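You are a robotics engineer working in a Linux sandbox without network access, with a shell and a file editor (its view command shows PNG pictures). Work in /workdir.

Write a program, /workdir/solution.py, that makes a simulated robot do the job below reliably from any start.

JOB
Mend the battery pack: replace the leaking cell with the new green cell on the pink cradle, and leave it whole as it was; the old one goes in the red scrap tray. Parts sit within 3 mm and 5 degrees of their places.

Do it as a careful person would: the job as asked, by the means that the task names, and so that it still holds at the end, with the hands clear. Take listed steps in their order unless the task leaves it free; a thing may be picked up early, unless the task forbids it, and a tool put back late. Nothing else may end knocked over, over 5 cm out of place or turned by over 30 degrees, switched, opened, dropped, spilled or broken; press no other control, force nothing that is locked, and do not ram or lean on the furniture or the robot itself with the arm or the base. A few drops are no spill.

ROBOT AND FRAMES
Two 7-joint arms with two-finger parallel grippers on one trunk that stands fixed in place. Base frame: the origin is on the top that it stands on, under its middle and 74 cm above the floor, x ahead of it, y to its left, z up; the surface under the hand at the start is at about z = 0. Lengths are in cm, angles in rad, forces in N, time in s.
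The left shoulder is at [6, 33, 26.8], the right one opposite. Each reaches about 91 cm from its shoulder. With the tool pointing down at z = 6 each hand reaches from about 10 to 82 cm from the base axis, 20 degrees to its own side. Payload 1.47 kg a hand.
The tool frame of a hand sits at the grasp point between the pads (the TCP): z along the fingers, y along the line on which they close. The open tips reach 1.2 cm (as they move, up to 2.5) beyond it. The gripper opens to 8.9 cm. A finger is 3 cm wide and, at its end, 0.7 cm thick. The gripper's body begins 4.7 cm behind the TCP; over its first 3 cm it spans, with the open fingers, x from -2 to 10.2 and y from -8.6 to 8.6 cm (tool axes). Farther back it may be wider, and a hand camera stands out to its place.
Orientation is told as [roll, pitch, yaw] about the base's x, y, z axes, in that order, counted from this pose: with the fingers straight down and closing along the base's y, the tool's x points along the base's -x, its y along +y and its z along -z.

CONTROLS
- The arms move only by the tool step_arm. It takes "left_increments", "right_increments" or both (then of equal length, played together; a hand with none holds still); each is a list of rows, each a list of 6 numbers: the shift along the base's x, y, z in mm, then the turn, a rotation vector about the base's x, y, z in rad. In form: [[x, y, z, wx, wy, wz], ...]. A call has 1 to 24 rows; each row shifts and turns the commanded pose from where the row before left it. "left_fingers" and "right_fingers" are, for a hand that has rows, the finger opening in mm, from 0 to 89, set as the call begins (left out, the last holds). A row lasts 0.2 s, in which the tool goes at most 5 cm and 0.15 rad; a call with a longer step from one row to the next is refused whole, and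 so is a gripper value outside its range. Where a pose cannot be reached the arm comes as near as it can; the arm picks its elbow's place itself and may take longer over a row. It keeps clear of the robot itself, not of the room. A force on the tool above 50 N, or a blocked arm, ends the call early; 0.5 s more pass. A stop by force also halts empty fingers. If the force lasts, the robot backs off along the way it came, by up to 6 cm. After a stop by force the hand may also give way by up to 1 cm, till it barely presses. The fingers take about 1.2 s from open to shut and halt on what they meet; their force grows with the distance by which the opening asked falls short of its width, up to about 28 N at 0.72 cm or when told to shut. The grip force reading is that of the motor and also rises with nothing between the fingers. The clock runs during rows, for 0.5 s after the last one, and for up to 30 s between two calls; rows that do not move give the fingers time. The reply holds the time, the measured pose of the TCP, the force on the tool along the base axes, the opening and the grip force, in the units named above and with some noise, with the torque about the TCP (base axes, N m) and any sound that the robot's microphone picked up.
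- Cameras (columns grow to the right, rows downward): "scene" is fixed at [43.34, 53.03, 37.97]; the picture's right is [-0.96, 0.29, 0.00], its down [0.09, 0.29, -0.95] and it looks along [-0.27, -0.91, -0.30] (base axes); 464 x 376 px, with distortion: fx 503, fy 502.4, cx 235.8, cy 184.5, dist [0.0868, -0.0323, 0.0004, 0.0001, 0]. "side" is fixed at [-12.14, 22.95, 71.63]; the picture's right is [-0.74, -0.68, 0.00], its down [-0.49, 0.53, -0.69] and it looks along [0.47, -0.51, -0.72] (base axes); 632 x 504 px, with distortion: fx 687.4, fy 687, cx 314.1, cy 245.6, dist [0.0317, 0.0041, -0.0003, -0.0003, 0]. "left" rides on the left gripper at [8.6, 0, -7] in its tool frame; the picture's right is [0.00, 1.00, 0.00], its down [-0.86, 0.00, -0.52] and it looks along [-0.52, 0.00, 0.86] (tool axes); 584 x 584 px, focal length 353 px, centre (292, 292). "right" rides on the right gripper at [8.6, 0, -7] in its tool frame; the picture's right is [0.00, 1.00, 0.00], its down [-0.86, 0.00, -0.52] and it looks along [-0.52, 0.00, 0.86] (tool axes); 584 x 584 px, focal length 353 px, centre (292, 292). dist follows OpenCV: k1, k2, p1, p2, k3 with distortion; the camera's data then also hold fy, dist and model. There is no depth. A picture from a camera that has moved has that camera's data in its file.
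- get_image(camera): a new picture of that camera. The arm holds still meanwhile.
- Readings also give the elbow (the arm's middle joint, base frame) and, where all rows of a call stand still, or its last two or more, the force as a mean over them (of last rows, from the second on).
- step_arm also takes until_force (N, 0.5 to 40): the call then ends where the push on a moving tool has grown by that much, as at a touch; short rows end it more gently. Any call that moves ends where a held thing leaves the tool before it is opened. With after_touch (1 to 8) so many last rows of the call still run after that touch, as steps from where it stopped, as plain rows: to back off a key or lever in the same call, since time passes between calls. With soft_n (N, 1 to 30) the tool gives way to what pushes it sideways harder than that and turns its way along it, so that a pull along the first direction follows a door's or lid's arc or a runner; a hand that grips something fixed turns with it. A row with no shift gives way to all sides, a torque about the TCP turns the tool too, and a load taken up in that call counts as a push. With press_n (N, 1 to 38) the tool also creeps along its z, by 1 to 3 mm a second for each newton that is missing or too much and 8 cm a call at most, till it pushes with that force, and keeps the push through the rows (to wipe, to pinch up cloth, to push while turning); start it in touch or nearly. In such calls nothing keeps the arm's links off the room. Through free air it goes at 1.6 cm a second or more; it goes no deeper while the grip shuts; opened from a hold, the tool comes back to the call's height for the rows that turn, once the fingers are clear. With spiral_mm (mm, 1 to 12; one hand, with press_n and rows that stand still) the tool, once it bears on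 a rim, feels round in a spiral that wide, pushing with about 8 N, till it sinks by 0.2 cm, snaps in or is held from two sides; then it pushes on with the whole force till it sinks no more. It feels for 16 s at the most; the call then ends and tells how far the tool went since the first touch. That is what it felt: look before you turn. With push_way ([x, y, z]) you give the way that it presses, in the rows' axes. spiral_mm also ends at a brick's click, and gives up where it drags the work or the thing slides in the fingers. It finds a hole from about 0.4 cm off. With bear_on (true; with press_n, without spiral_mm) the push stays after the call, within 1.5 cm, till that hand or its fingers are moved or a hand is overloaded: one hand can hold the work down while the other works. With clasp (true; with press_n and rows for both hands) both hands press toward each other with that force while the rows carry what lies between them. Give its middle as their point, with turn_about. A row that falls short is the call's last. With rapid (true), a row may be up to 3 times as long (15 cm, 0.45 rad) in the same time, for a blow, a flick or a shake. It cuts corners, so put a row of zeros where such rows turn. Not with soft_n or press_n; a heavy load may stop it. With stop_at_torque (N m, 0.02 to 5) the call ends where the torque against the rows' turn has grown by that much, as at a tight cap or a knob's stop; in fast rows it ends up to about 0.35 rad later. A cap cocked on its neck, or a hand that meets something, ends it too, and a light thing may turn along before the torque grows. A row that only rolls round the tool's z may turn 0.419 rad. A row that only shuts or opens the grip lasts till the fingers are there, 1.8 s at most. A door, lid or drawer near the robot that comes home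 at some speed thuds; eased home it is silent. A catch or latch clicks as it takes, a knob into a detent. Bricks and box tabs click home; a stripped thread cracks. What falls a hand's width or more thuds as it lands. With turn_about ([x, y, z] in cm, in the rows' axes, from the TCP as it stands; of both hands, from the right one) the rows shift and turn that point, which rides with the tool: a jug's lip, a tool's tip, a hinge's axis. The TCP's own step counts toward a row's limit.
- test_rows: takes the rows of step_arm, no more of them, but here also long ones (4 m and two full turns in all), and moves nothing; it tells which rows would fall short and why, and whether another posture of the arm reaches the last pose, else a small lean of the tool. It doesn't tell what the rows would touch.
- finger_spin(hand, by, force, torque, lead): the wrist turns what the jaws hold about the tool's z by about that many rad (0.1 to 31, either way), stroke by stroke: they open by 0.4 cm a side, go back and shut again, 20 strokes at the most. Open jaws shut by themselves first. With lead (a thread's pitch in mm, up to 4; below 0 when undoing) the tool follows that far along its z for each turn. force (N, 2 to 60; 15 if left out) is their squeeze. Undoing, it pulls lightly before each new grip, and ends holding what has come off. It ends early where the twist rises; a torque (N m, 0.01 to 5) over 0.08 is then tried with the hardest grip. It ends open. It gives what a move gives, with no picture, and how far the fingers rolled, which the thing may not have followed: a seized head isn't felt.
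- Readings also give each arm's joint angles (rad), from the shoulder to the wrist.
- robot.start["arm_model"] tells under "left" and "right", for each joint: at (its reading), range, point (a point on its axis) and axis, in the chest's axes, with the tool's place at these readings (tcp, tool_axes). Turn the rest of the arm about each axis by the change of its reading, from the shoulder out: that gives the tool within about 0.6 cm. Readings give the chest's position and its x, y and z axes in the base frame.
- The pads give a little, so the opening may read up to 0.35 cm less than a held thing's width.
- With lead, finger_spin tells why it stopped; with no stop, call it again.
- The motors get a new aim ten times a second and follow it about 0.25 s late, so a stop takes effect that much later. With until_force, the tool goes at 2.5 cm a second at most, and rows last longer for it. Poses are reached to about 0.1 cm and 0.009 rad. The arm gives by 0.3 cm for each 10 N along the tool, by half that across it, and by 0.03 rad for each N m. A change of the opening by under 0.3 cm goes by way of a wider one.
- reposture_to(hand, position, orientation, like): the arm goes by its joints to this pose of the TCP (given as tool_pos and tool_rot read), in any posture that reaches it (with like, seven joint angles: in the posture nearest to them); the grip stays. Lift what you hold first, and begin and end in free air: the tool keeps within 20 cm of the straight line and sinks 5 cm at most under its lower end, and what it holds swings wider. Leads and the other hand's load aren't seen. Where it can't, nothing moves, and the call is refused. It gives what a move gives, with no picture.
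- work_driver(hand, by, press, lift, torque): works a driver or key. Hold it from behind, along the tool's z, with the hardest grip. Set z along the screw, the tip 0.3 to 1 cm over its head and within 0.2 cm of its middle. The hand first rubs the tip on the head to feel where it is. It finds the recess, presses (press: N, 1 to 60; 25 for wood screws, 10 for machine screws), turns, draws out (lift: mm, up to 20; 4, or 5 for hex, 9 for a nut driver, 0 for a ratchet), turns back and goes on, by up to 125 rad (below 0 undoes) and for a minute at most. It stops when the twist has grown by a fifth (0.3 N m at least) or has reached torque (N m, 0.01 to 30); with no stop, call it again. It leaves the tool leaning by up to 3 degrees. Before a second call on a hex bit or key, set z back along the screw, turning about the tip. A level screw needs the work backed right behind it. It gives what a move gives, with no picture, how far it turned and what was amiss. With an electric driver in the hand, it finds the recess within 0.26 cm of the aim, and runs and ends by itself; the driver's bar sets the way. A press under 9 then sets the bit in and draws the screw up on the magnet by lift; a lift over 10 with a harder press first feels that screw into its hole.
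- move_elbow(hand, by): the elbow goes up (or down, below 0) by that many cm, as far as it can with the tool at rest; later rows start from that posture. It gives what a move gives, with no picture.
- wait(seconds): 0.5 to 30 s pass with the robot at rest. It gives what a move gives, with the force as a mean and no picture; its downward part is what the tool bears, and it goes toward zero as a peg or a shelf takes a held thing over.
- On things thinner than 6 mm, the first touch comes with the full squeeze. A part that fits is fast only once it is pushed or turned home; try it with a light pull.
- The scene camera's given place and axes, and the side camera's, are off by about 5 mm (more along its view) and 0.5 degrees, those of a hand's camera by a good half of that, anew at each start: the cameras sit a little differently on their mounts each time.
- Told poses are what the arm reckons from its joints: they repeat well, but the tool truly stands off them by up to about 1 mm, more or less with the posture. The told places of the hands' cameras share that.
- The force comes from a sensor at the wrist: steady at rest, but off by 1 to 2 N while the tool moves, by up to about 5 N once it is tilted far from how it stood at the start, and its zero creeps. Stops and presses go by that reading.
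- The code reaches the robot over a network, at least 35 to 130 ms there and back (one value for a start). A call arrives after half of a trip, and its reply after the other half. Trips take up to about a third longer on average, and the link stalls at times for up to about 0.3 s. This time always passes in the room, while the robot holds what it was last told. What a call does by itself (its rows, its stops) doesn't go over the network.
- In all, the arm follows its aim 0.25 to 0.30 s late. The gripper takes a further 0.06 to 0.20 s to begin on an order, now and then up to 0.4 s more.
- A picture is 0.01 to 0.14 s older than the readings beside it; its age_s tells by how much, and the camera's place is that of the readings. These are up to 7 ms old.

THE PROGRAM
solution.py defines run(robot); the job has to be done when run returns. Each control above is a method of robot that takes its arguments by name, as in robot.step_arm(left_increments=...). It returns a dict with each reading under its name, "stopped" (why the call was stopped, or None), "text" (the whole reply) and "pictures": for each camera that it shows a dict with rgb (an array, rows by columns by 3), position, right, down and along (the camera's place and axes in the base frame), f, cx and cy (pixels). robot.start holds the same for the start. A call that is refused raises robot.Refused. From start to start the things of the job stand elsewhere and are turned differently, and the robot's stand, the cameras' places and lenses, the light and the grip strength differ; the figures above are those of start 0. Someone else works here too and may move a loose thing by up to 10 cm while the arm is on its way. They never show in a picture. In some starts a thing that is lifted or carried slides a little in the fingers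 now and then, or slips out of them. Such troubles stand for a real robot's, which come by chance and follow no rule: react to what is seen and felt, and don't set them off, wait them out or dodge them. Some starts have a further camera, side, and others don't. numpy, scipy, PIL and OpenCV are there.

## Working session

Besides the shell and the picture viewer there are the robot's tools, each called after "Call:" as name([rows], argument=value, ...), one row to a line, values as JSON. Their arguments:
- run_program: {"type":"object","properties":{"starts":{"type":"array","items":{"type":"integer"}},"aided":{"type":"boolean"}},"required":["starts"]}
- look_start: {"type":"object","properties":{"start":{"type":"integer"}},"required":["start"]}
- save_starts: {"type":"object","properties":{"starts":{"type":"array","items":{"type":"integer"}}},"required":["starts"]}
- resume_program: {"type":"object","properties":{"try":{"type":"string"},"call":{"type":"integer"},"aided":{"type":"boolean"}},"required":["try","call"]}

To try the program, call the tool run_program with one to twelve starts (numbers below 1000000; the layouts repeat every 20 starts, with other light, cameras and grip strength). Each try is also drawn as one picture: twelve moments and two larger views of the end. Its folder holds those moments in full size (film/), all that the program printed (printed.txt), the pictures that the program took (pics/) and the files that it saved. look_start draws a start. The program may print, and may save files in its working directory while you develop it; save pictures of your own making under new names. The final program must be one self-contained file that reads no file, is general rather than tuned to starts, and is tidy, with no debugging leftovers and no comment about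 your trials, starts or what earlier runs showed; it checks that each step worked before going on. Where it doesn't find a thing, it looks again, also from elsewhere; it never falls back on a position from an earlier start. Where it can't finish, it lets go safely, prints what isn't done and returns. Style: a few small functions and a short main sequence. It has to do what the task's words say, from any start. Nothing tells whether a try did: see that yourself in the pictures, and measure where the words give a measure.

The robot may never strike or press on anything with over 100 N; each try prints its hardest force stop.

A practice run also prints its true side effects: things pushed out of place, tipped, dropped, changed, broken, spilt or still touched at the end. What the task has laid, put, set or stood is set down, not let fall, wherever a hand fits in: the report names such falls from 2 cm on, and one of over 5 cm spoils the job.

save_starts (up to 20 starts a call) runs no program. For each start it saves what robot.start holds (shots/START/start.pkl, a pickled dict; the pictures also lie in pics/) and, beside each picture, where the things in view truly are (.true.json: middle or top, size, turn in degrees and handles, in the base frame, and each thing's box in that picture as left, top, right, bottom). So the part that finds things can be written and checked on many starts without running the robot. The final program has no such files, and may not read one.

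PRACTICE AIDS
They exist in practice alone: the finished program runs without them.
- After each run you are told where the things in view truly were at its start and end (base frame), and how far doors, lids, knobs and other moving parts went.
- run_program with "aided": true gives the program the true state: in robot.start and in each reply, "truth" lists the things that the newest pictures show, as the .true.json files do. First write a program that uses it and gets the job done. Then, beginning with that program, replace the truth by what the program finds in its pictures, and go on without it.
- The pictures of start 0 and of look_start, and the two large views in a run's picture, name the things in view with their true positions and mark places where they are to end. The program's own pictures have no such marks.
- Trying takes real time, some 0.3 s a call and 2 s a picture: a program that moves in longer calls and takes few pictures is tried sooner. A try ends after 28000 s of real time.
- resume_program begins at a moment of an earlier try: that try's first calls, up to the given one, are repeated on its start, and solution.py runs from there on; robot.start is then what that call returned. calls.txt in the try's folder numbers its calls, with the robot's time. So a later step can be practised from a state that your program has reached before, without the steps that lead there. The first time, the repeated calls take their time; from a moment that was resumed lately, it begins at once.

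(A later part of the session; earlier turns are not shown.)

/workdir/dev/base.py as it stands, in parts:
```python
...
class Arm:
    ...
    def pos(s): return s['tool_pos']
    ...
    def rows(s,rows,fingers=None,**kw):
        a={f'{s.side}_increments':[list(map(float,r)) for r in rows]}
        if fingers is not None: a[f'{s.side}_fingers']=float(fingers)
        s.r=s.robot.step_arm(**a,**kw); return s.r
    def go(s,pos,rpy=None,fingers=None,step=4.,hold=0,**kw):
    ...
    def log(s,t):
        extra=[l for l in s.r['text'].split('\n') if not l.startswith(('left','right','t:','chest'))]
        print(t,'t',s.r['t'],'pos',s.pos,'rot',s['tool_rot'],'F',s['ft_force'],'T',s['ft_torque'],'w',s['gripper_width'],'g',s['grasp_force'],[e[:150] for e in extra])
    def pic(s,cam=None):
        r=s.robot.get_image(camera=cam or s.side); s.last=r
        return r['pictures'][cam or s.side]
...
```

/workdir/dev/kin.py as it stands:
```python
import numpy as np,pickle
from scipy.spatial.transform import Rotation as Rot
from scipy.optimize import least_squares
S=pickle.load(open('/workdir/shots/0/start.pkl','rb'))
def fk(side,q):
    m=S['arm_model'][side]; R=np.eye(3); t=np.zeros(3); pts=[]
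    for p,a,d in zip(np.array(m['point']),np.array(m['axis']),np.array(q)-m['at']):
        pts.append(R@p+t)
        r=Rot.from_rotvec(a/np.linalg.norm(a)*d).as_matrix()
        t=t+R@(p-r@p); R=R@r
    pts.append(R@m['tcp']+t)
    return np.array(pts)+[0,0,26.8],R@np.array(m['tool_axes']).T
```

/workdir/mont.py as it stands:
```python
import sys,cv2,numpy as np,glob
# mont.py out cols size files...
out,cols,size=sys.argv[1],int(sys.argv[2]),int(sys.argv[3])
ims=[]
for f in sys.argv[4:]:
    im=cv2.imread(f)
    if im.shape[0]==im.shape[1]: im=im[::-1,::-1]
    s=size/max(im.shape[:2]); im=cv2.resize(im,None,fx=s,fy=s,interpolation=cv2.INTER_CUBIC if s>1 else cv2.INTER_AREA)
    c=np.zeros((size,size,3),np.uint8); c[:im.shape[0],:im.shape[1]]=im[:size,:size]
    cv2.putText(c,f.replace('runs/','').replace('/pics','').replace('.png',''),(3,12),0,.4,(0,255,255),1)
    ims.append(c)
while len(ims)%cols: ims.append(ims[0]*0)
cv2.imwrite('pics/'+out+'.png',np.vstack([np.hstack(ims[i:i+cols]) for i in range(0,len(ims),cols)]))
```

```bash
cd /workdir; python3 - <<'E'
import re,numpy as np
for s in (9,14,17,8):
    print('==',s)
    for l in open(f'runs/007_start{s}/printed.txt'):
        m=re.match(r'(go|rep) \[(.*?)\] t (\S+) pos \[(.*?)\] rot \[(.*?)\]',l)
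        if m:
            a,b=[np.array(m[i].split(),float) for i in (2,4)]
            if (np.linalg.norm(a-b)>.3 and 'as much' not in l) or 'leant' in l: print(m[3],a,b,np.array(m[5].split(),float).round(2),l[l.rfind(' g '):].strip()[:120])
        elif l.startswith(('CELL','REF')) : print(l.strip())
E
ls runs/007_start9/pics/*.png | xargs -n1 basename | tr '\n' ' '; python3 mont.py a 4 480 $(ls runs/007_start9/pics/*.png | grep -v 000_ | head -12)
```

```text
== 9
15.2 [ 18.3 -16.   10. ] [ 23.25 -22.14  27.38] [ 0.   -0.   -1.57] g 0.1 []
16.7 [ 19.8 -38.2   8. ] [ 23.23 -22.14  27.34] [-0.   -0.   -1.57] g 0.1 []
17.6 [ 19.8 -38.2   4. ] [ 22.88 -23.91  24.93] [ 0.   -0.   -1.57] g 0.1 []
18.6 [ 19.8 -38.2   8. ] [ 22.86 -23.89  24.83] [ 0.   -0.   -1.57] g 0.1 []
19.5 [ 18.3 -16.   10. ] [ 22.85 -23.78  24.68] [-0.   -0.   -1.57] g 0.1 []
21.2 [ 18.3 -16.   10. ] [ 21.13 -20.94  19.29] [-0.    0.   -2.15] g 0.2 []
22.7 [ 18.3 -16.   10. ] [ 21.15 -20.95  19.28] [-0.    0.   -2.14] g 0.1 []
25.4 [ 18.3 -16.   10. ] [ 19.68 -18.52  14.65] [ 0.    0.   -0.85] g 0.1 []
26.3 [ 8.8 -9.9  8. ] [ 19.71 -18.49  14.6 ] [ 0.    0.   -0.85] g 0.1 []
27.1 [ 8.8 -9.9  3.2] [ 19.71 -18.49  14.6 ] [ 0.    0.   -0.85] g 0.0 []
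CELL 0.4014257279586958 [ 2.379  0.78  -1.328  1.854  0.819  1.203  3.061]
28.1 [ 8.8 -9.9  8. ] [ 19.71 -18.49  14.6 ] [ 0.    0.   -0.85] g 0.0 []
29.0 [ 18.3 -16.   10. ] [ 19.72 -18.49  14.6 ] [ 0.    0.   -0.85] g 0.1 []
29.9 [ 18.3 -16.   10. ] [ 19.71 -18.49  14.6 ] [ 0.    0.   -0.85] g 0.1 []
CELL 3.543018381548489 [ 2.499  0.431 -0.955  2.361  0.621  0.616  1.459]
43.6 [ 16.6 -22.9   6. ] [ 17.51 -19.21   8.2 ] [0.   0.   1.57] g 0.1 []
== 14
14.9 [ 18.3 -16.   10. ] [ 23.24 -22.13  27.51] [-0.    0.   -1.57] g 0.0 []
16.4 [ 19.8 -38.2   8. ] [ 23.23 -22.13  27.47] [-0.    0.   -1.57] g 0.1 []
17.5 [ 19.8 -38.2   4. ] [ 22.92 -24.01  24.8 ] [-0.    0.   -1.57] g 0.0 []
18.6 [ 19.8 -38.2   8. ] [ 22.89 -24.    24.79] [-0.    0.   -1.57] g 0.0 []
19.4 [ 18.3 -16.   10. ] [ 22.82 -23.82  24.51] [-0.    0.   -1.57] g 0.1 []
21.1 [ 18.3 -16.   10. ] [ 21.07 -20.87  19.12] [-0.   -0.   -2.16] g 0.1 []
22.6 [ 18.3 -16.   10. ] [ 21.07 -20.89  19.11] [-0.   -0.   -2.16] g 0.0 []
23.4 [ 18.3 -16.   10. ] [ 21.07 -20.89  19.11] [-0.   -0.   -2.16] g 0.0 []
24.3 [  2.  -15.8   8. ] [ 21.07 -20.89  19.11] [-0.   -0.   -2.16] g 0.0 []
25.1 [  2.  -15.8   3.2] [ 21.07 -20.89  19.11] [-0.   -0.   -2.16] g 0.0 []
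CELL 2.548180707911721 [ 0.726  0.403  0.668  1.719 -0.269  1.114  2.456]
26.1 [  2.  -15.8   8. ] [ 21.07 -20.89  19.11] [-0.   -0.   -2.16] g 0.1 []
26.9 [ 18.3 -16.   10. ] [ 21.07 -20.89  19.11] [-0.   -0.   -2.16] g 0.1 []
27.8 [ 18.3 -16.   10. ] [ 21.07 -20.89  19.11] [-0.   -0.   -2.16] g 0.0 []
30.7 [ 18.3 -16.   10. ] [ 18.79 -16.72  11.47] [ 0.    0.   -0.85] g 0.2 []
31.5 [  2.  -15.8   8. ] [ 18.61 -16.79  11.46] [ 0.    0.   -0.84] g 0.0 []
32.4 [  2.  -15.8   3.2] [ 18.62 -16.78  11.45] [ 0.    0.   -0.84] g 0.0 []
CELL -0.593411945678072 [ 2.424  0.752 -1.288  1.97   0.827  1.094  3.067]
33.3 [  2.  -15.8   8. ] [ 18.62 -16.78  11.45] [ 0.    0.   -0.84] g 0.0 []
34.1 [ 18.3 -16.   10. ] [ 18.61 -16.78  11.45] [ 0.    0.   -0.84] g 0.0 []
35.5 [ 18.3 -16.   10. ] [ 18.61 -16.78  11.44] [ 0.    0.   -0.84] g 0.0 []
37.0 [ 16.6 -22.9   6. ] [ 18.61 -16.78  11.43] [ 0.    0.   -0.84] g 0.1 []
== 17
CELL 0.05235987755982989 [ 0.407  0.686  1.134  2.239 -0.915  0.813 -0.925]
CELL 3.193952531149623 [ 0.766  0.403  0.745  2.295 -0.489  0.599  1.937]
== 8
18.4 [ 24.8 -33.2   4. ] [ 25.   -33.35   4.39] [ 0.   -0.01 -1.56] g 0.1 []
19.3 [ 24.8 -33.2   8. ] [ 24.6  -32.99   7.46] [ 0.    0.01 -1.58] g 0.0 []
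CELL 0.4014257279586957 [ 0.356  0.712  0.744  1.859 -0.646  0.827 -1.306]
CELL 3.543018381548489 [ 0.677  0.583  0.367  1.888 -0.304  0.721  1.616]
000_left.png 000_right.png 000_scene.png 000_side.png 005_left.png 007_left.png 010_left.png 012_left.png 014_left.png 018_left.png 019_side.png 023_left.png 029_left.png 038_left.png 043_left.png 057_side.png 058_right.png 
```

View /workdir/pics/a.png

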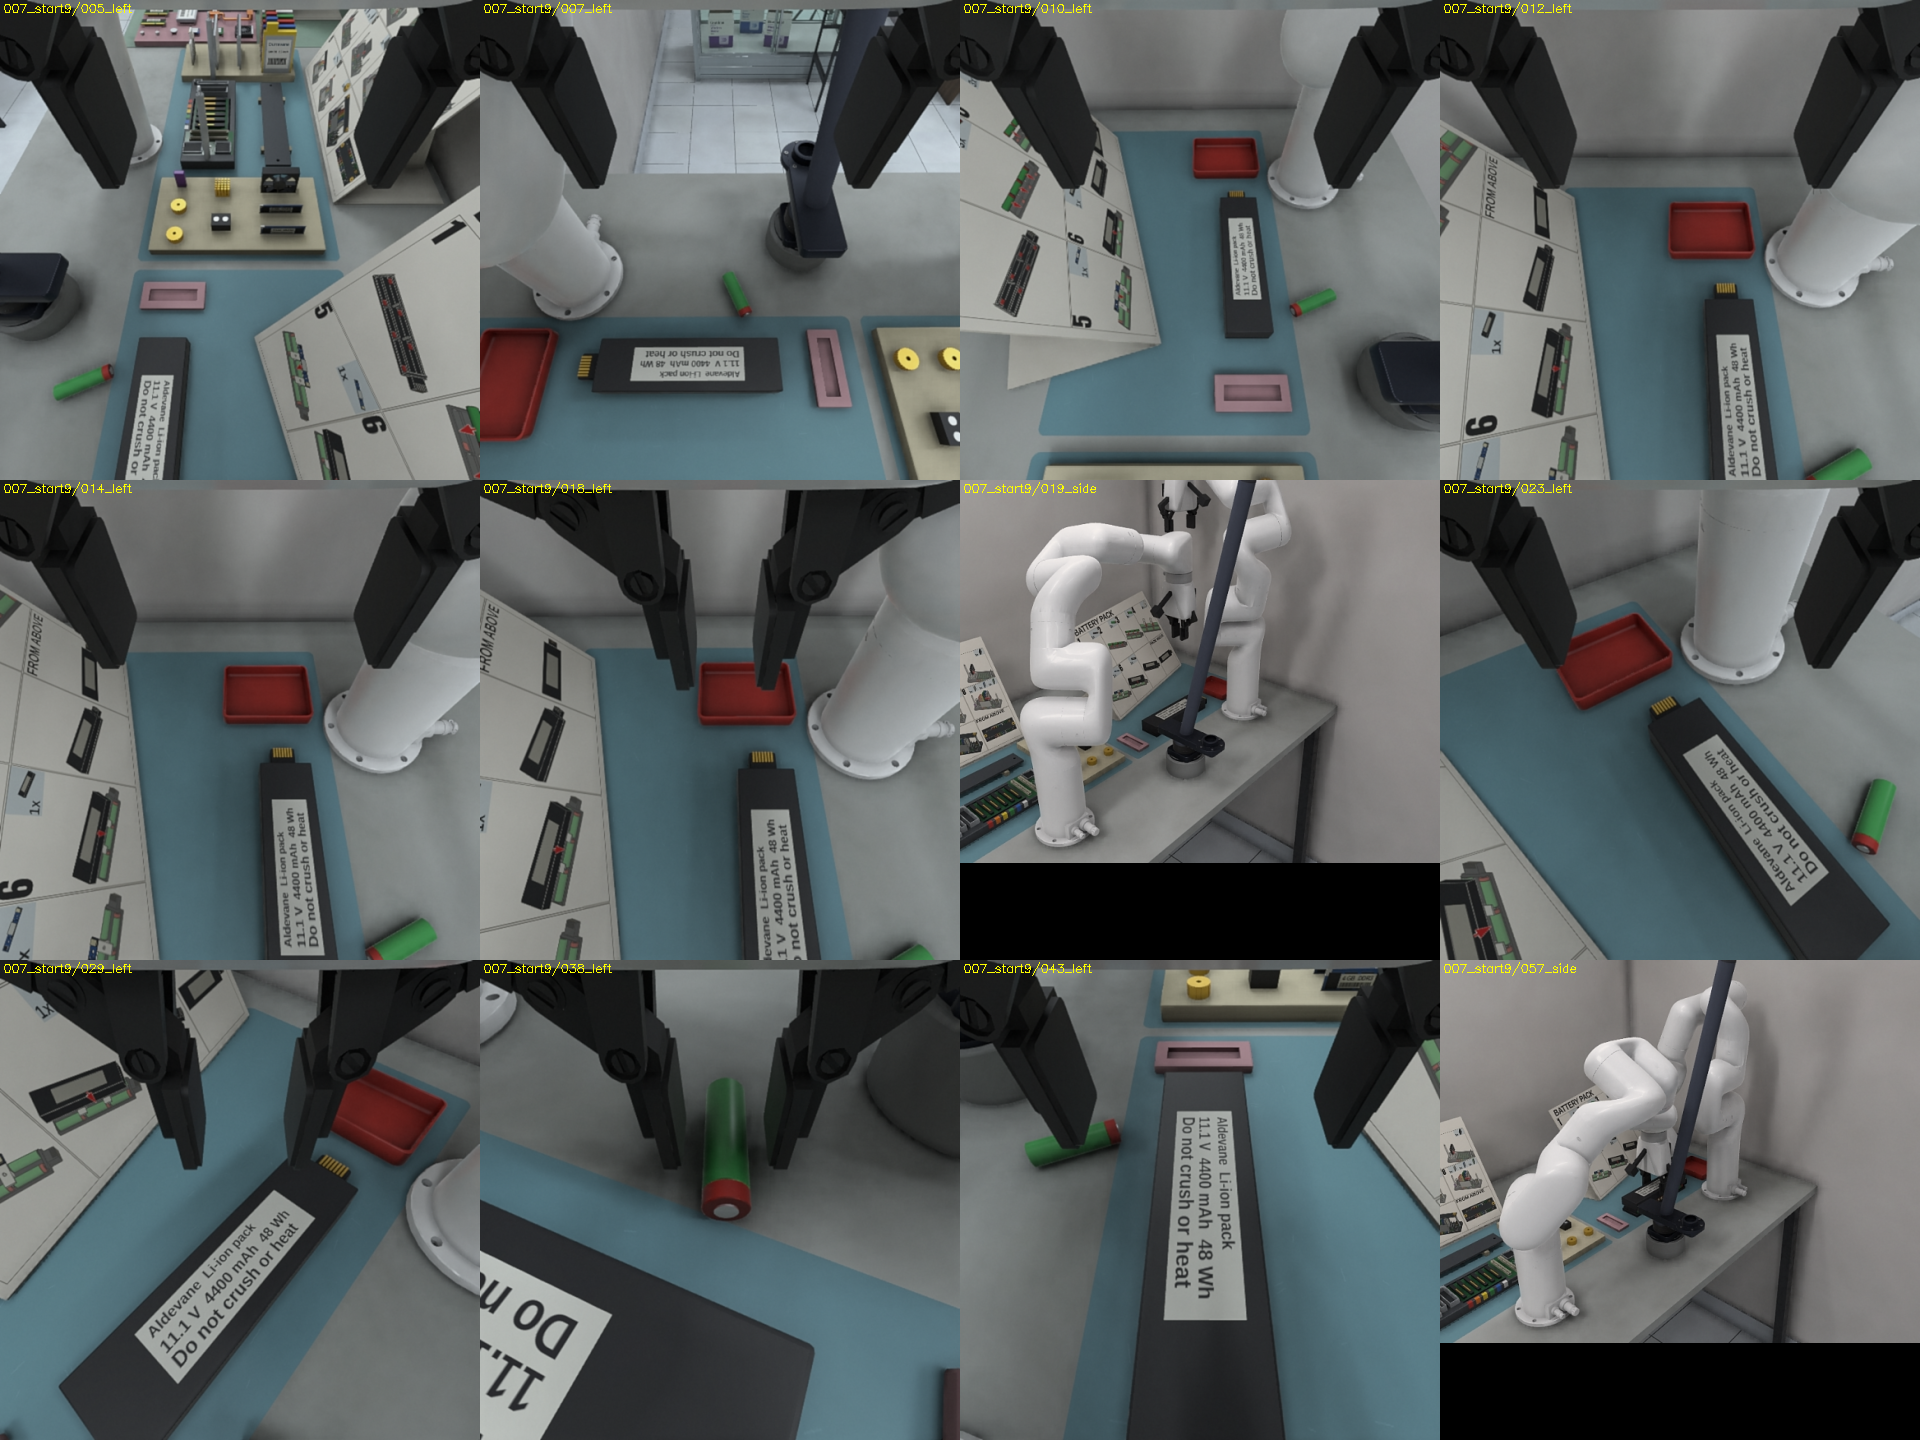

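```bash
cd /workdir; python3 - <<'E'
import sys; sys.path.insert(0,'dev')
from kin import *
np.set_printoptions(precision=2,suppress=True,linewidth=200)
D=np.diag([-1.,1,-1])
lo,hi=np.array(S['arm_model']['right']['range']).T
R=Rot.from_euler('z',np.pi/2).as_matrix()@D
def f(q):
    P,M=fk('right',q); return np.r_[P[-1]-[44,-30,52],20*Rot.from_matrix(M@R.T).as_rotvec(),q[0]-1.7]
r=least_squares(f,[1.7,.2,-1.5,1.5,0,1.5,1.5],bounds=(lo,hi)); print(r.x,r.cost,fk('right',r.x)[0][3:5])
for q in ([1.7,0,-1.6,1.45,0,1.7,1.6],[1.7,0.1,-1.6,1.5,0,1.64,1.6]):
    P,M=fk('right',q); print(P[3:],Rot.from_matrix(M@D).as_euler('xyz'))
E
cat dev/base.py > solution.py; cat >> solution.py <<'E'
import sys
def run(robot):
    sys.stdout=open('log.txt','w',buffering=1)
    L=Arm(robot,'left'); R=Arm(robot,'right')
    x,y=18.3,-16
    p=[0,0,-np.pi/2]
    def rep(A,pos,rpy,like):
        try:
            A.r=robot.reposture_to(hand=A.side,position=list(map(float,pos)),orientation=list(map(float,rpy)),like=like); A.log('rep %s'%np.round(pos,1)); print(A['joint angles'],A['elbow'])
        except robot.Refused as e: print('REFUSED',e)
    def txt(r): print([l for l in r['text'].split('\n') if not l.startswith(('left_','right_','t:','chest'))])
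    def test(*wps):
        cur=L.pos; rows=[]
        for w in wps:
            rows.append([*map(float,(np.array(w[:3])-cur)*10),0,float(w[4]) if len(w)>4 else 0,float(w[3])]); cur=np.array(w[:3])
        r=robot.test_rows(left_increments=rows); print('TEST',wps,list(r)); txt(r)
    rep(R,[48,-29,50],[0,0,1.57],[1.7,0,-1.6,1.1,0,2.0,1.6])
    L.go([L.pos[0]-6,L.pos[1],34],[0,0,0])
    L.go([24,-5,30],[0,0,2.5]); L.go([x,y,10],p,fingers=26); print(L['joint angles'])
    test((19.8,-38.2,8,0),(19.8,-38.2,3.5,0))
    test((23,-38.2,8,0),(23,-38.2,3.5,0))
    test((23,-38.2,8,0,.3),(23,-38.2,3.5,0))
    test((16.6,-22.9,8,0),(16.6,-22.9,3.5,0))
    test((x,y,10,-np.pi),(16.6,-22.9,8,0),(16.6,-22.9,3.5,0))
    test((x,y,10,2.548-4.712),(2,-15.8,8,0),(2,-15.8,3,0))
    test((x,y,10,-.593-4.712),(2,-15.8,8,0),(2,-15.8,3,0))
    test((10,-14,8,0),(10,-14,3,0))
    L.go([19.8,-38.2,8],p);txt(L.r);print(list(L.r),L['joint angles'])
    L.go([10,-38.2,8],p);txt(L.r)
    L.rows([[0,0,0,0,0,0]]);L.log('zero')
    L.rows([[10,0,0,0,0,0]]);L.log('back')
    L.pic('side')
E
```

```text
[ 1.7  -0.45 -1.05  1.27 -0.45  2.07  2.05] 1.5869934197113744e-23 [[ 11.87 -42.83  54.28]
 [ 37.24 -33.49  76.68]]
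[[ 11.23 -32.46  56.1 ]
 [ 44.13 -29.16  67.92]
 [ 44.13 -29.16  67.92]
 [ 51.6  -28.41  58.16]
 [ 51.48 -28.42  43.18]] [0.01 0.   1.64]
[[ 10.85 -29.56  55.97]
 [ 44.16 -25.19  66.16]
 [ 44.16 -25.19  66.16]
 [ 51.86 -25.4   56.55]
 [ 52.08 -26.87  41.65]] [-0.01  0.1   1.64]
```

Call:
run_program(starts=[14], aided=true)

```text
start 14: the program ran to its end; ended at 18 s after 17 calls; force stops 0; side effects: none; picture: runs/008_start14/film.png
truly, at the start (base frame, cm): green cell middle [2.0, -15.8, 0.9], turned -34.0 degrees; battery pack lid middle [18.3, -16.0, 2.2], turned -90.0 degrees; scrap top [19.8, -38.2, 0.4], turned 0.0 degrees; battery leaflet middle [41.1, -25.6, 13.3], turned -85.0 degrees; copier memory module middle [34.3, 10.9, 2.3], turned -90.0 degrees; red scrap tray middle [19.8, -38.2, 1.1], turned 0.0 degrees; copier memory module middle [34.3, 14.9, 2.3], turned -90.0 degrees; black power module middle [24.8, 12.4, 2.7], turned -90.0 degrees; square case fan middle [34.3, 19.9, 3.4], turned -90.0 degrees; pink cradle middle [18.3, 1.2, 0.5], turned 0.0 degrees; parts rack middle [27.3, 15.4, 0.9], turned -90.0 degrees; knurled thumb nut middle [17.8, 10.2, 2.4], turned 90.0 degrees; gold heat sink middle [24.8, 19.4, 2.8], turned -90.0 degrees; battery pack shell middle [18.3, -17.3, 1.5], turned -90.0 degrees; knurled thumb nut middle [17.8, 15.7, 2.4], turned 90.0 degrees
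truly, at the end (base frame, cm): green cell middle [2.0, -15.8, 0.9], turned -34.0 degrees; battery pack lid middle [18.3, -16.0, 2.2], turned -90.0 degrees; scrap top [19.8, -38.2, 0.4], turned 0.0 degrees; red scrap tray middle [19.8, -38.2, 1.1], turned 0.0 degrees; battery pack shell middle [18.3, -17.3, 1.5], turned -90.0 degrees; battery leaflet middle [41.1, -25.6, 13.3], turned -85.0 degrees; pink cradle middle [18.3, 1.2, 0.5], turned 0.0 degrees; knurled thumb nut middle [17.8, 10.2, 2.4], turned 90.0 degrees; black power module middle [24.8, 12.4, 2.7], turned -90.0 degrees; copier memory module middle [34.3, 10.9, 2.3], turned -90.0 degrees
```

```bash
cd /workdir; cat runs/008_start14/log.txt
```

```text
rep [ 48 -29  50] t 4.1 pos [ 47.98 -28.98  50.05] rot [-0.003  0.003  1.569] F [ 0.1  0.2 -0.1] T [-0.02 -0.01  0.  ] w 8.88 g 0.1 []
[ 1.698  0.162 -1.791  1.257  0.164  1.913  1.534] [ 10.59 -28.8   55.9 ]
go [33.02 -3.44 34.  ] t 5.1 pos [33.03 -3.4  33.99] rot [ 0.    -0.002  0.002] F [ 0.   0.1 -0.1] T [-0.01  0.01  0.  ] w 8.88 g 0.0 []
go [24 -5 30] t 9.3 pos [24.   -5.05 30.09] rot [2.000e-03 2.000e-03 2.499e+00] F [0.1 0.1 0.1] T [-0.01  0.    0.  ] w 8.88 g 0.0 []
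go [ 18.3 -16.   10. ] t 13.2 pos [ 18.25 -15.96   9.89] rot [-0.007  0.003 -1.566] F [-0.1 -0.4  0.2] T [0.05 0.   0.  ] w 2.59 g 0.0 []
[ 0.867  0.323  0.478  2.068 -0.197  0.799  3.039]
TEST ((19.8, -38.2, 8, 0), (19.8, -38.2, 3.5, 0)) ['stopped', 'text', 'left hand would fall short', 'truth', 'pictures']
["left hand would fall short: row 1, 2 (row 1: the arm would meet the robot's body; short by 8.0 cm and 0.0 rad; no clear posture reaches the last pose from here; it does with the tool turned by [-0.367, 0.367, 0.0] rad about the base axes)"]
TEST ((23, -38.2, 8, 0), (23, -38.2, 3.5, 0)) ['stopped', 'text', 'left hand would fall short', 'truth', 'pictures']
['left hand would fall short: row 1, 2 (row 1: the arm is stretched; short by 1.0 cm and 0.0 rad; no clear posture reaches the last pose from here; it does with the tool turned by [-0.262, 0.0, 0.0] rad about the base axes)']
TEST ((23, -38.2, 8, 0, 0.3), (23, -38.2, 3.5, 0)) ['stopped', 'text', 'left hand would fall short', 'truth', 'pictures']
['left hand would fall short: row 1, 2 (row 1: the arm is stretched; short by 2.8 cm and 0.035 rad; no clear posture reaches the last pose from here; it does with the tool turned by [-0.349, -0.367, 0.105] rad about the base axes)']
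TEST ((16.6, -22.9, 8, 0), (16.6, -22.9, 3.5, 0)) ['stopped', 'text', 'every row is in reach', 'truth', 'pictures']
['every row is in reach']
TEST ((18.3, -16, 10, -3.141592653589793), (16.6, -22.9, 8, 0), (16.6, -22.9, 3.5, 0)) ['stopped', 'text', 'every row is in reach', 'truth', 'pictures']
['every row is in reach']
TEST ((18.3, -16, 10, -2.1639999999999997), (2, -15.8, 8, 0), (2, -15.8, 3, 0)) ['stopped', 'text', 'every row is in reach', 'truth', 'pictures']
['every row is in reach']
TEST ((18.3, -16, 10, -5.305), (2, -15.8, 8, 0), (2, -15.8, 3, 0)) ['stopped', 'text', 'every row is in reach', 'truth', 'pictures']
['every row is in reach']
TEST ((10, -14, 8, 0), (10, -14, 3, 0)) ['stopped', 'text', 'every row is in reach', 'truth', 'pictures']
['every row is in reach']
go [ 19.8 -38.2   8. ] t 15.3 pos [ 19.24 -30.29   8.67] rot [ 0.    -0.002 -1.569] F [0.1 0.  0.3] T [0.   0.01 0.  ] w 2.59 g 0.0 []
["left hand out of reach, approached as far as the arm can: row 4 (row 4: the arm would meet the robot's body; short by 0.5 cm and 0.0 rad)", "left joints allow a turn about the tool's z of: [2.618, 0.0]"]
['stopped', 'text', 't', 'left_tool_pos', 'left_tool_rot', 'left_ft_force', 'left_ft_torque', 'left_gripper_width', 'left_grasp_force', 'left_joint angles', 'left_elbow', 'left hand out of reach, approached as far as the arm can', 'right_tool_pos', 'right_tool_rot', 'right_ft_force', 'right_ft_torque', 'right_gripper_width', 'right_grasp_force', 'right_joint angles', 'right_elbow', "left joints allow a turn about the tool's z of", 'chest position', 'chest axes', 'truth', 'pictures'] [ 1.162  0.77   0.286  1.37  -0.23   1.033  3.063]
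go [ 10.  -38.2   8. ] t 16.2 pos [ 19.24 -30.29   8.64] rot [ 0.002 -0.003 -1.569] F [0.  0.1 0. ] T [-0.01  0.    0.  ] w 2.59 g 0.1 []
["left hand out of reach, approached as far as the arm can: row 1 (row 1: the arm would meet the robot's body; short by 3.0 cm and 0.0 rad)", "left joints allow a turn about the tool's z of: [2.618, 0.0]"]
zero t 17.0 pos [ 19.24 -30.29   8.65] rot [ 0.002 -0.003 -1.569] F [0. 0. 0.] T [0.   0.   0.01] w 2.59 g 0.1 []
back t 17.9 pos [ 20.21 -30.34   8.69] rot [ 0.    -0.003 -1.569] F [ 0.  -0.1 -0.3] T [0.02 0.   0.01] w 2.59 g 0.1 []
```

```bash
cd /workdir; grep -n "26.65 -11.     3.55\|grip 8" runs/006_start0/printed.txt | cut -c1-330; cat > dev/vision.py <<'E'
import cv2
import numpy as np
from scipy.optimize import least_squares
from scipy.spatial.transform import Rotation

# ---------------------------------------------------------------- geometry (cm, rad)


def pose(x=0.0, y=0.0, z=0.0, roll=0.0, pitch=0.0, yaw=0.0):
    frame = np.eye(4)
    frame[:3, :3] = Rotation.from_euler("xyz", [roll, pitch, yaw]).as_matrix()
    frame[:3, 3] = x, y, z
    return frame


def apply(frame, points):
    return np.asarray(points) @ frame[:3, :3].T + frame[:3, 3]


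def box(length, width, foot, top, x=0.0, y=0.0):
    return np.array([[x + i * length / 2, y + j * width / 2, z]
                     for i in (-1, 1) for j in (-1, 1) for z in (foot, top)])


def rod(start, end, radius=0.9):
    return np.array([[x, radius * np.cos(a), radius * np.sin(a)]
                     for x in (start, end) for a in np.arange(24) * np.pi / 12])


CUES = {
    "white": lambda r, g, b: np.minimum(np.minimum(r, g), b),
    "dark": lambda r, g, b: -1.5 * np.minimum((g + b) / 2, 0.7),
    "green": lambda r, g, b: 2 * np.maximum(g - np.maximum(r, b), 0),
    "red": lambda r, g, b: 2 * np.maximum(r - g, 0),
    "blue": lambda r, g, b: 3 * np.maximum(b - g, 0),
    "warm": lambda r, g, b: 2 * np.maximum(r - b, 0),
}


class View:
    """A picture of the hand camera, with the place it was taken from."""

    def __init__(self, picture, tool, opening, mount, white):
        self.rgb = picture["rgb"].astype(np.float32) / np.float32(white)
        self.told = np.eye(4)
        self.told[:3] = np.column_stack([picture[k] for k in ("right", "down", "along", "position")])
        self.focal, self.centre = picture["f"], np.array([picture["cx"], picture["cy"]]) - 0.5
        self.tool, self.opening, self.mount = tool, opening, mount
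        smooth = cv2.split(cv2.GaussianBlur(self.rgb, (0, 0), 0.9))
        self.cues = {name: cue(*smooth) for name, cue in CUES.items()}

    def project(self, points):
        local = apply(np.linalg.inv(self.told @ self.mount), points)
        return local[..., :2] / np.maximum(local[..., 2:], 0.5) * self.focal + self.centre

    def sees(self, points):
        """Which points lie in the picture and are not behind the gripper."""
        to_tool = np.linalg.inv(self.tool)
        eye = (to_tool @ self.told @ self.mount)[:3, 3]
        rays = apply(to_tool, points) - eye
        seen = (np.abs(self.project(points) - self.centre) < self.centre - 4).all(-1)
        for x in (-1.6, 0, 1.6):
            share = (x - eye[0]) / np.maximum(rays[..., 0], 1e-3)
            aside = np.abs(eye[1] + share * rays[..., 1]) - self.opening / 2
            height = eye[2] + share * rays[..., 2]
            finger = (aside > 0.02) & (height > -2.6) & (aside < 1.6 + 3 * np.maximum(height, 0))
            seen &= ~((share < 1) & (finger | (height > 4.2)))
        return seen


def sample(image, pixels):
    return cv2.remap(image, pixels.astype(np.float32), None, cv2.INTER_LINEAR,
                     borderMode=cv2.BORDER_REPLICATE)


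def outline(view, solid, frame):
    """Points on a convex solid's silhouette, and their outward normals in the picture."""
    pixels = view.project(apply(frame, solid))
    first = cv2.convexHull(pixels.astype(np.float32), returnPoints=False).ravel()
    second = np.roll(first, -1)
    sides = pixels[second] - pixels[first]
    lengths = np.linalg.norm(sides, axis=1) + 1e-9
    ends = np.cumsum(lengths)
    count = int(np.clip(ends[-1] / 4, 8, 160))
    along = (np.arange(count) + 0.5) * ends[-1] / count
    i = np.searchsorted(ends, along)
    share = ((ends[i] - along) / lengths[i])[:, None]
    points = share * solid[first[i]] + (1 - share) * solid[second[i]]
    return points, sides[i, ::-1] * [1, -1] / lengths[i, None]


def match_edges(view, model, frame, reach):
    """For each outline point: its normal, the nearest fitting edge in the picture and whether there is one."""
    steps = np.arange(-reach - 1, reach + 1.1, 0.25)
    found = []
    for solid, cue in model:
        points, normals = outline(view, solid, frame)
        pixels = view.project(apply(frame, points))
        profile = sample(view.cues[cue], pixels[:, None] + steps[:, None] * normals[:, None])
        fall = profile[:, :-8] - profile[:, 8:]
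        peak = (fall >= np.roll(fall, 1, 1)) & (fall >= np.roll(fall, -1, 1))
        best = np.argmax(fall * peak / (1 + (steps[4:-4] / reach) ** 2), axis=1)
        strong = fall[np.arange(len(best)), best] > 0.03
        edges = pixels + steps[4 + best, None] * normals
        found.append(np.c_[points, normals, edges, strong][view.sees(apply(frame, points))])
    return np.vstack(found)


def edge_errors(view, matches, frame):
    gaps = view.project(apply(frame, matches[:, :3])) - matches[:, 5:7]
    return (gaps * matches[:, 3:5]).sum(1) * matches[:, 7]


FLAT = np.array([1, 1, 0, 0, 0, 0.3])
FREE = np.array([1, 1, 1, 0.3, 0.3, 0.3])


def fit(view, model, frame, freedom=FLAT):
    """Move a model onto its edges in the picture; give its pose and the share of its outline found."""
    for reach in (12, 7, 4, 3):
        matches = match_edges(view, model, frame, reach)
        if len(matches) < 20:
            return frame, 0.0
        shift = least_squares(
            lambda s: np.r_[edge_errors(view, matches, frame @ pose(*s * freedom)), s],
            np.zeros(6), loss="cauchy", f_scale=reach / 5, max_nfev=8).x
        frame = frame @ pose(*shift * freedom)
    return frame, np.mean((np.abs(edge_errors(view, matches, frame)) < 1.2) * matches[:, 7])
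E
cat > dev/util.py <<'E'
import json,cv2,numpy as np
def load(V,f,mount=None,white=(170,170,170),opening=8.9):
    p=json.load(open(f+'.json')); p['rgb']=cv2.imread(f+'.png')[...,::-1]
    cam=np.eye(4); cam[:3]=np.column_stack([p[k] for k in("right","down","along","position")])
    rel=np.eye(4); rel[:3]=np.column_stack([[0,1,0],[.856,0,.517],[.517,0,-.856],[-8.63,0,6.97]])
    return V.View(p,cam@np.linalg.inv(rel),opening,np.eye(4) if mount is None else mount,white)
def six(T):
    from scipy.spatial.transform import Rotation
    return np.r_[T[:3,3],Rotation.from_matrix(T[:3,:3]).as_euler('xyz')].round(3)
def draw(V,view,items,s=2,gain=190):
    im=cv2.resize(np.clip(view.rgb[...,::-1]*gain,0,255).astype(np.uint8),None,fx=s,fy=s,interpolation=cv2.INTER_CUBIC)
    for model,T in items:
        m=V.match_edges(view,model,T,3); e=V.edge_errors(view,m,T)
        for p,ok in zip(view.project(V.apply(T,m[:,:3])),(abs(e)<1.2)&(m[:,7]>0)):
            cv2.circle(im,tuple(int(round(v)) for v in (p+.5)*s-.5),1,(0,255,255) if ok else (255,0,255),-1)
    return im[::-1,::-1]
E
cat > dev/m1.py <<'E'
import sys; sys.path.insert(0,'/workdir/dev')
import vision as V; from vision import *; from util import *
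np.set_printoptions(precision=3,suppress=True,linewidth=200)
vs=[load(V,'runs/002_start0/pics/%03d_right'%i,opening=o) for i,o in((12,8.9),(15,8.9),(17,7.5))]
T=pose(28.3,-11,3.5,yaw=np.pi/2); x=np.r_[np.zeros(9),12.6,3.9,0]
unit=[(box(1,1,0,0),'white')]
def fr(x): return T@pose(x[6],x[7],yaw=x[8])@np.diag([x[9],x[10],1,1])
for reach in(25,15,8,4,3):
    ms=[match_edges(v,unit,fr(x),reach) for v in vs]
    def f(x):
        for v in vs: v.mount=pose(*x[:6]); v.focal=353.1+x[11]
        return np.concatenate([edge_errors(v,m,fr(x)) for v,m in zip(vs,ms)]+[x[11:]*.3])
    r=least_squares(f,x,loss='cauchy',f_scale=reach/5); x=r.x; print(x,np.median(abs(f(x))))
np.save('dev/mount0.npy',pose(*x[:6]))
# rectified top views in the pack frame with a 1 cm grid
out=[]
for f,z,o in(('005_start0/pics/055_right',2.7,0),('005_start0/pics/048_right',1.0,0),('005_start0/pics/050_right',1.75,0)):
    v=load(V,'runs/'+f,pose(*x[:6])); s=66
    g=np.stack(np.meshgrid(np.arange(-14*s,12*s)/s,np.arange(int(3.5*s),int(-3.5*s),-1)/s,[z]),-1)[:,:,0]
    im=(np.clip(sample(v.rgb,v.project(apply(pose(28.35,-11,0,yaw=np.pi/2)@pose(x[6],x[7]),g)))[...,::-1]/1.2,0,1)**.6*255).astype(np.uint8)
    for i in range(26):
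        cv2.putText(im,str(i-14),(i*s,12),0,.45,(0,0,255),1)
        for j in range(7): cv2.drawMarker(im,(i*s,j*s+s//2),(0,255,255),0,7)
    out.append(im)
cv2.imwrite('pics/a.png',np.vstack(out))
E
python3 dev/m1.py
```

```text
52:go [ 26.65 -11.     3.55] t 96.5 pos [ 26.65 -10.93   3.6 ] rot [ 0.005 -0.005  1.567] F [0.  0.  0.1] T [-0.01 -0.01  0.01] w 2.6 g 0.0 ['hardest press of base, trunk or arm so far: 55 N', 'stops so far: 4']
53:grip 8 t 98.5 pos [ 26.66 -10.92   3.62] rot [0.007 0.002 1.567] F [0.5 0.2 0.3] T [0.   0.04 0.  ] w 1.8 g 24.6 ['hardest press of base, trunk or arm so far: 55 N', 'stops so far: 4']
[ 2.251  0.535  0.053 -0.014 -0.156  0.256  0.266 -0.235 -0.303 13.07   3.647 -2.062] 0.1902978039849936
[ 2.218  0.528  0.026 -0.013 -0.153  0.252  0.262 -0.226 -0.298 13.067  3.645 -1.494] 0.21991820935706682
[ 2.208  0.523  0.015 -0.013 -0.152  0.25   0.262 -0.226 -0.297 13.072  3.646 -1.349] 0.24114536296024924
[ 2.2    0.524  0.014 -0.012 -0.152  0.25   0.261 -0.225 -0.296 13.068  3.645 -1.299] 0.24575479668745737
[ 1.997  0.444 -0.031 -0.009 -0.138  0.225  0.24  -0.194 -0.268 13.067  3.644 -1.153] 0.24185354948822105
```

View /workdir/pics/a.png

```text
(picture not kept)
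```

```bash
cd /workdir; sed -i 's/+\[x\[11:\]\*.3\])/+[x[11:]*3])/; s/yaw=x\[8\])/yaw=0)/' dev/m1.py; python3 dev/m1.py | tail -1
```

```text
[ -0.037  -0.034  -0.274   0.003  -0.002  -0.006  -0.006   0.069 -39.172  13.012   3.625   0.054] 0.24188020861086487
```

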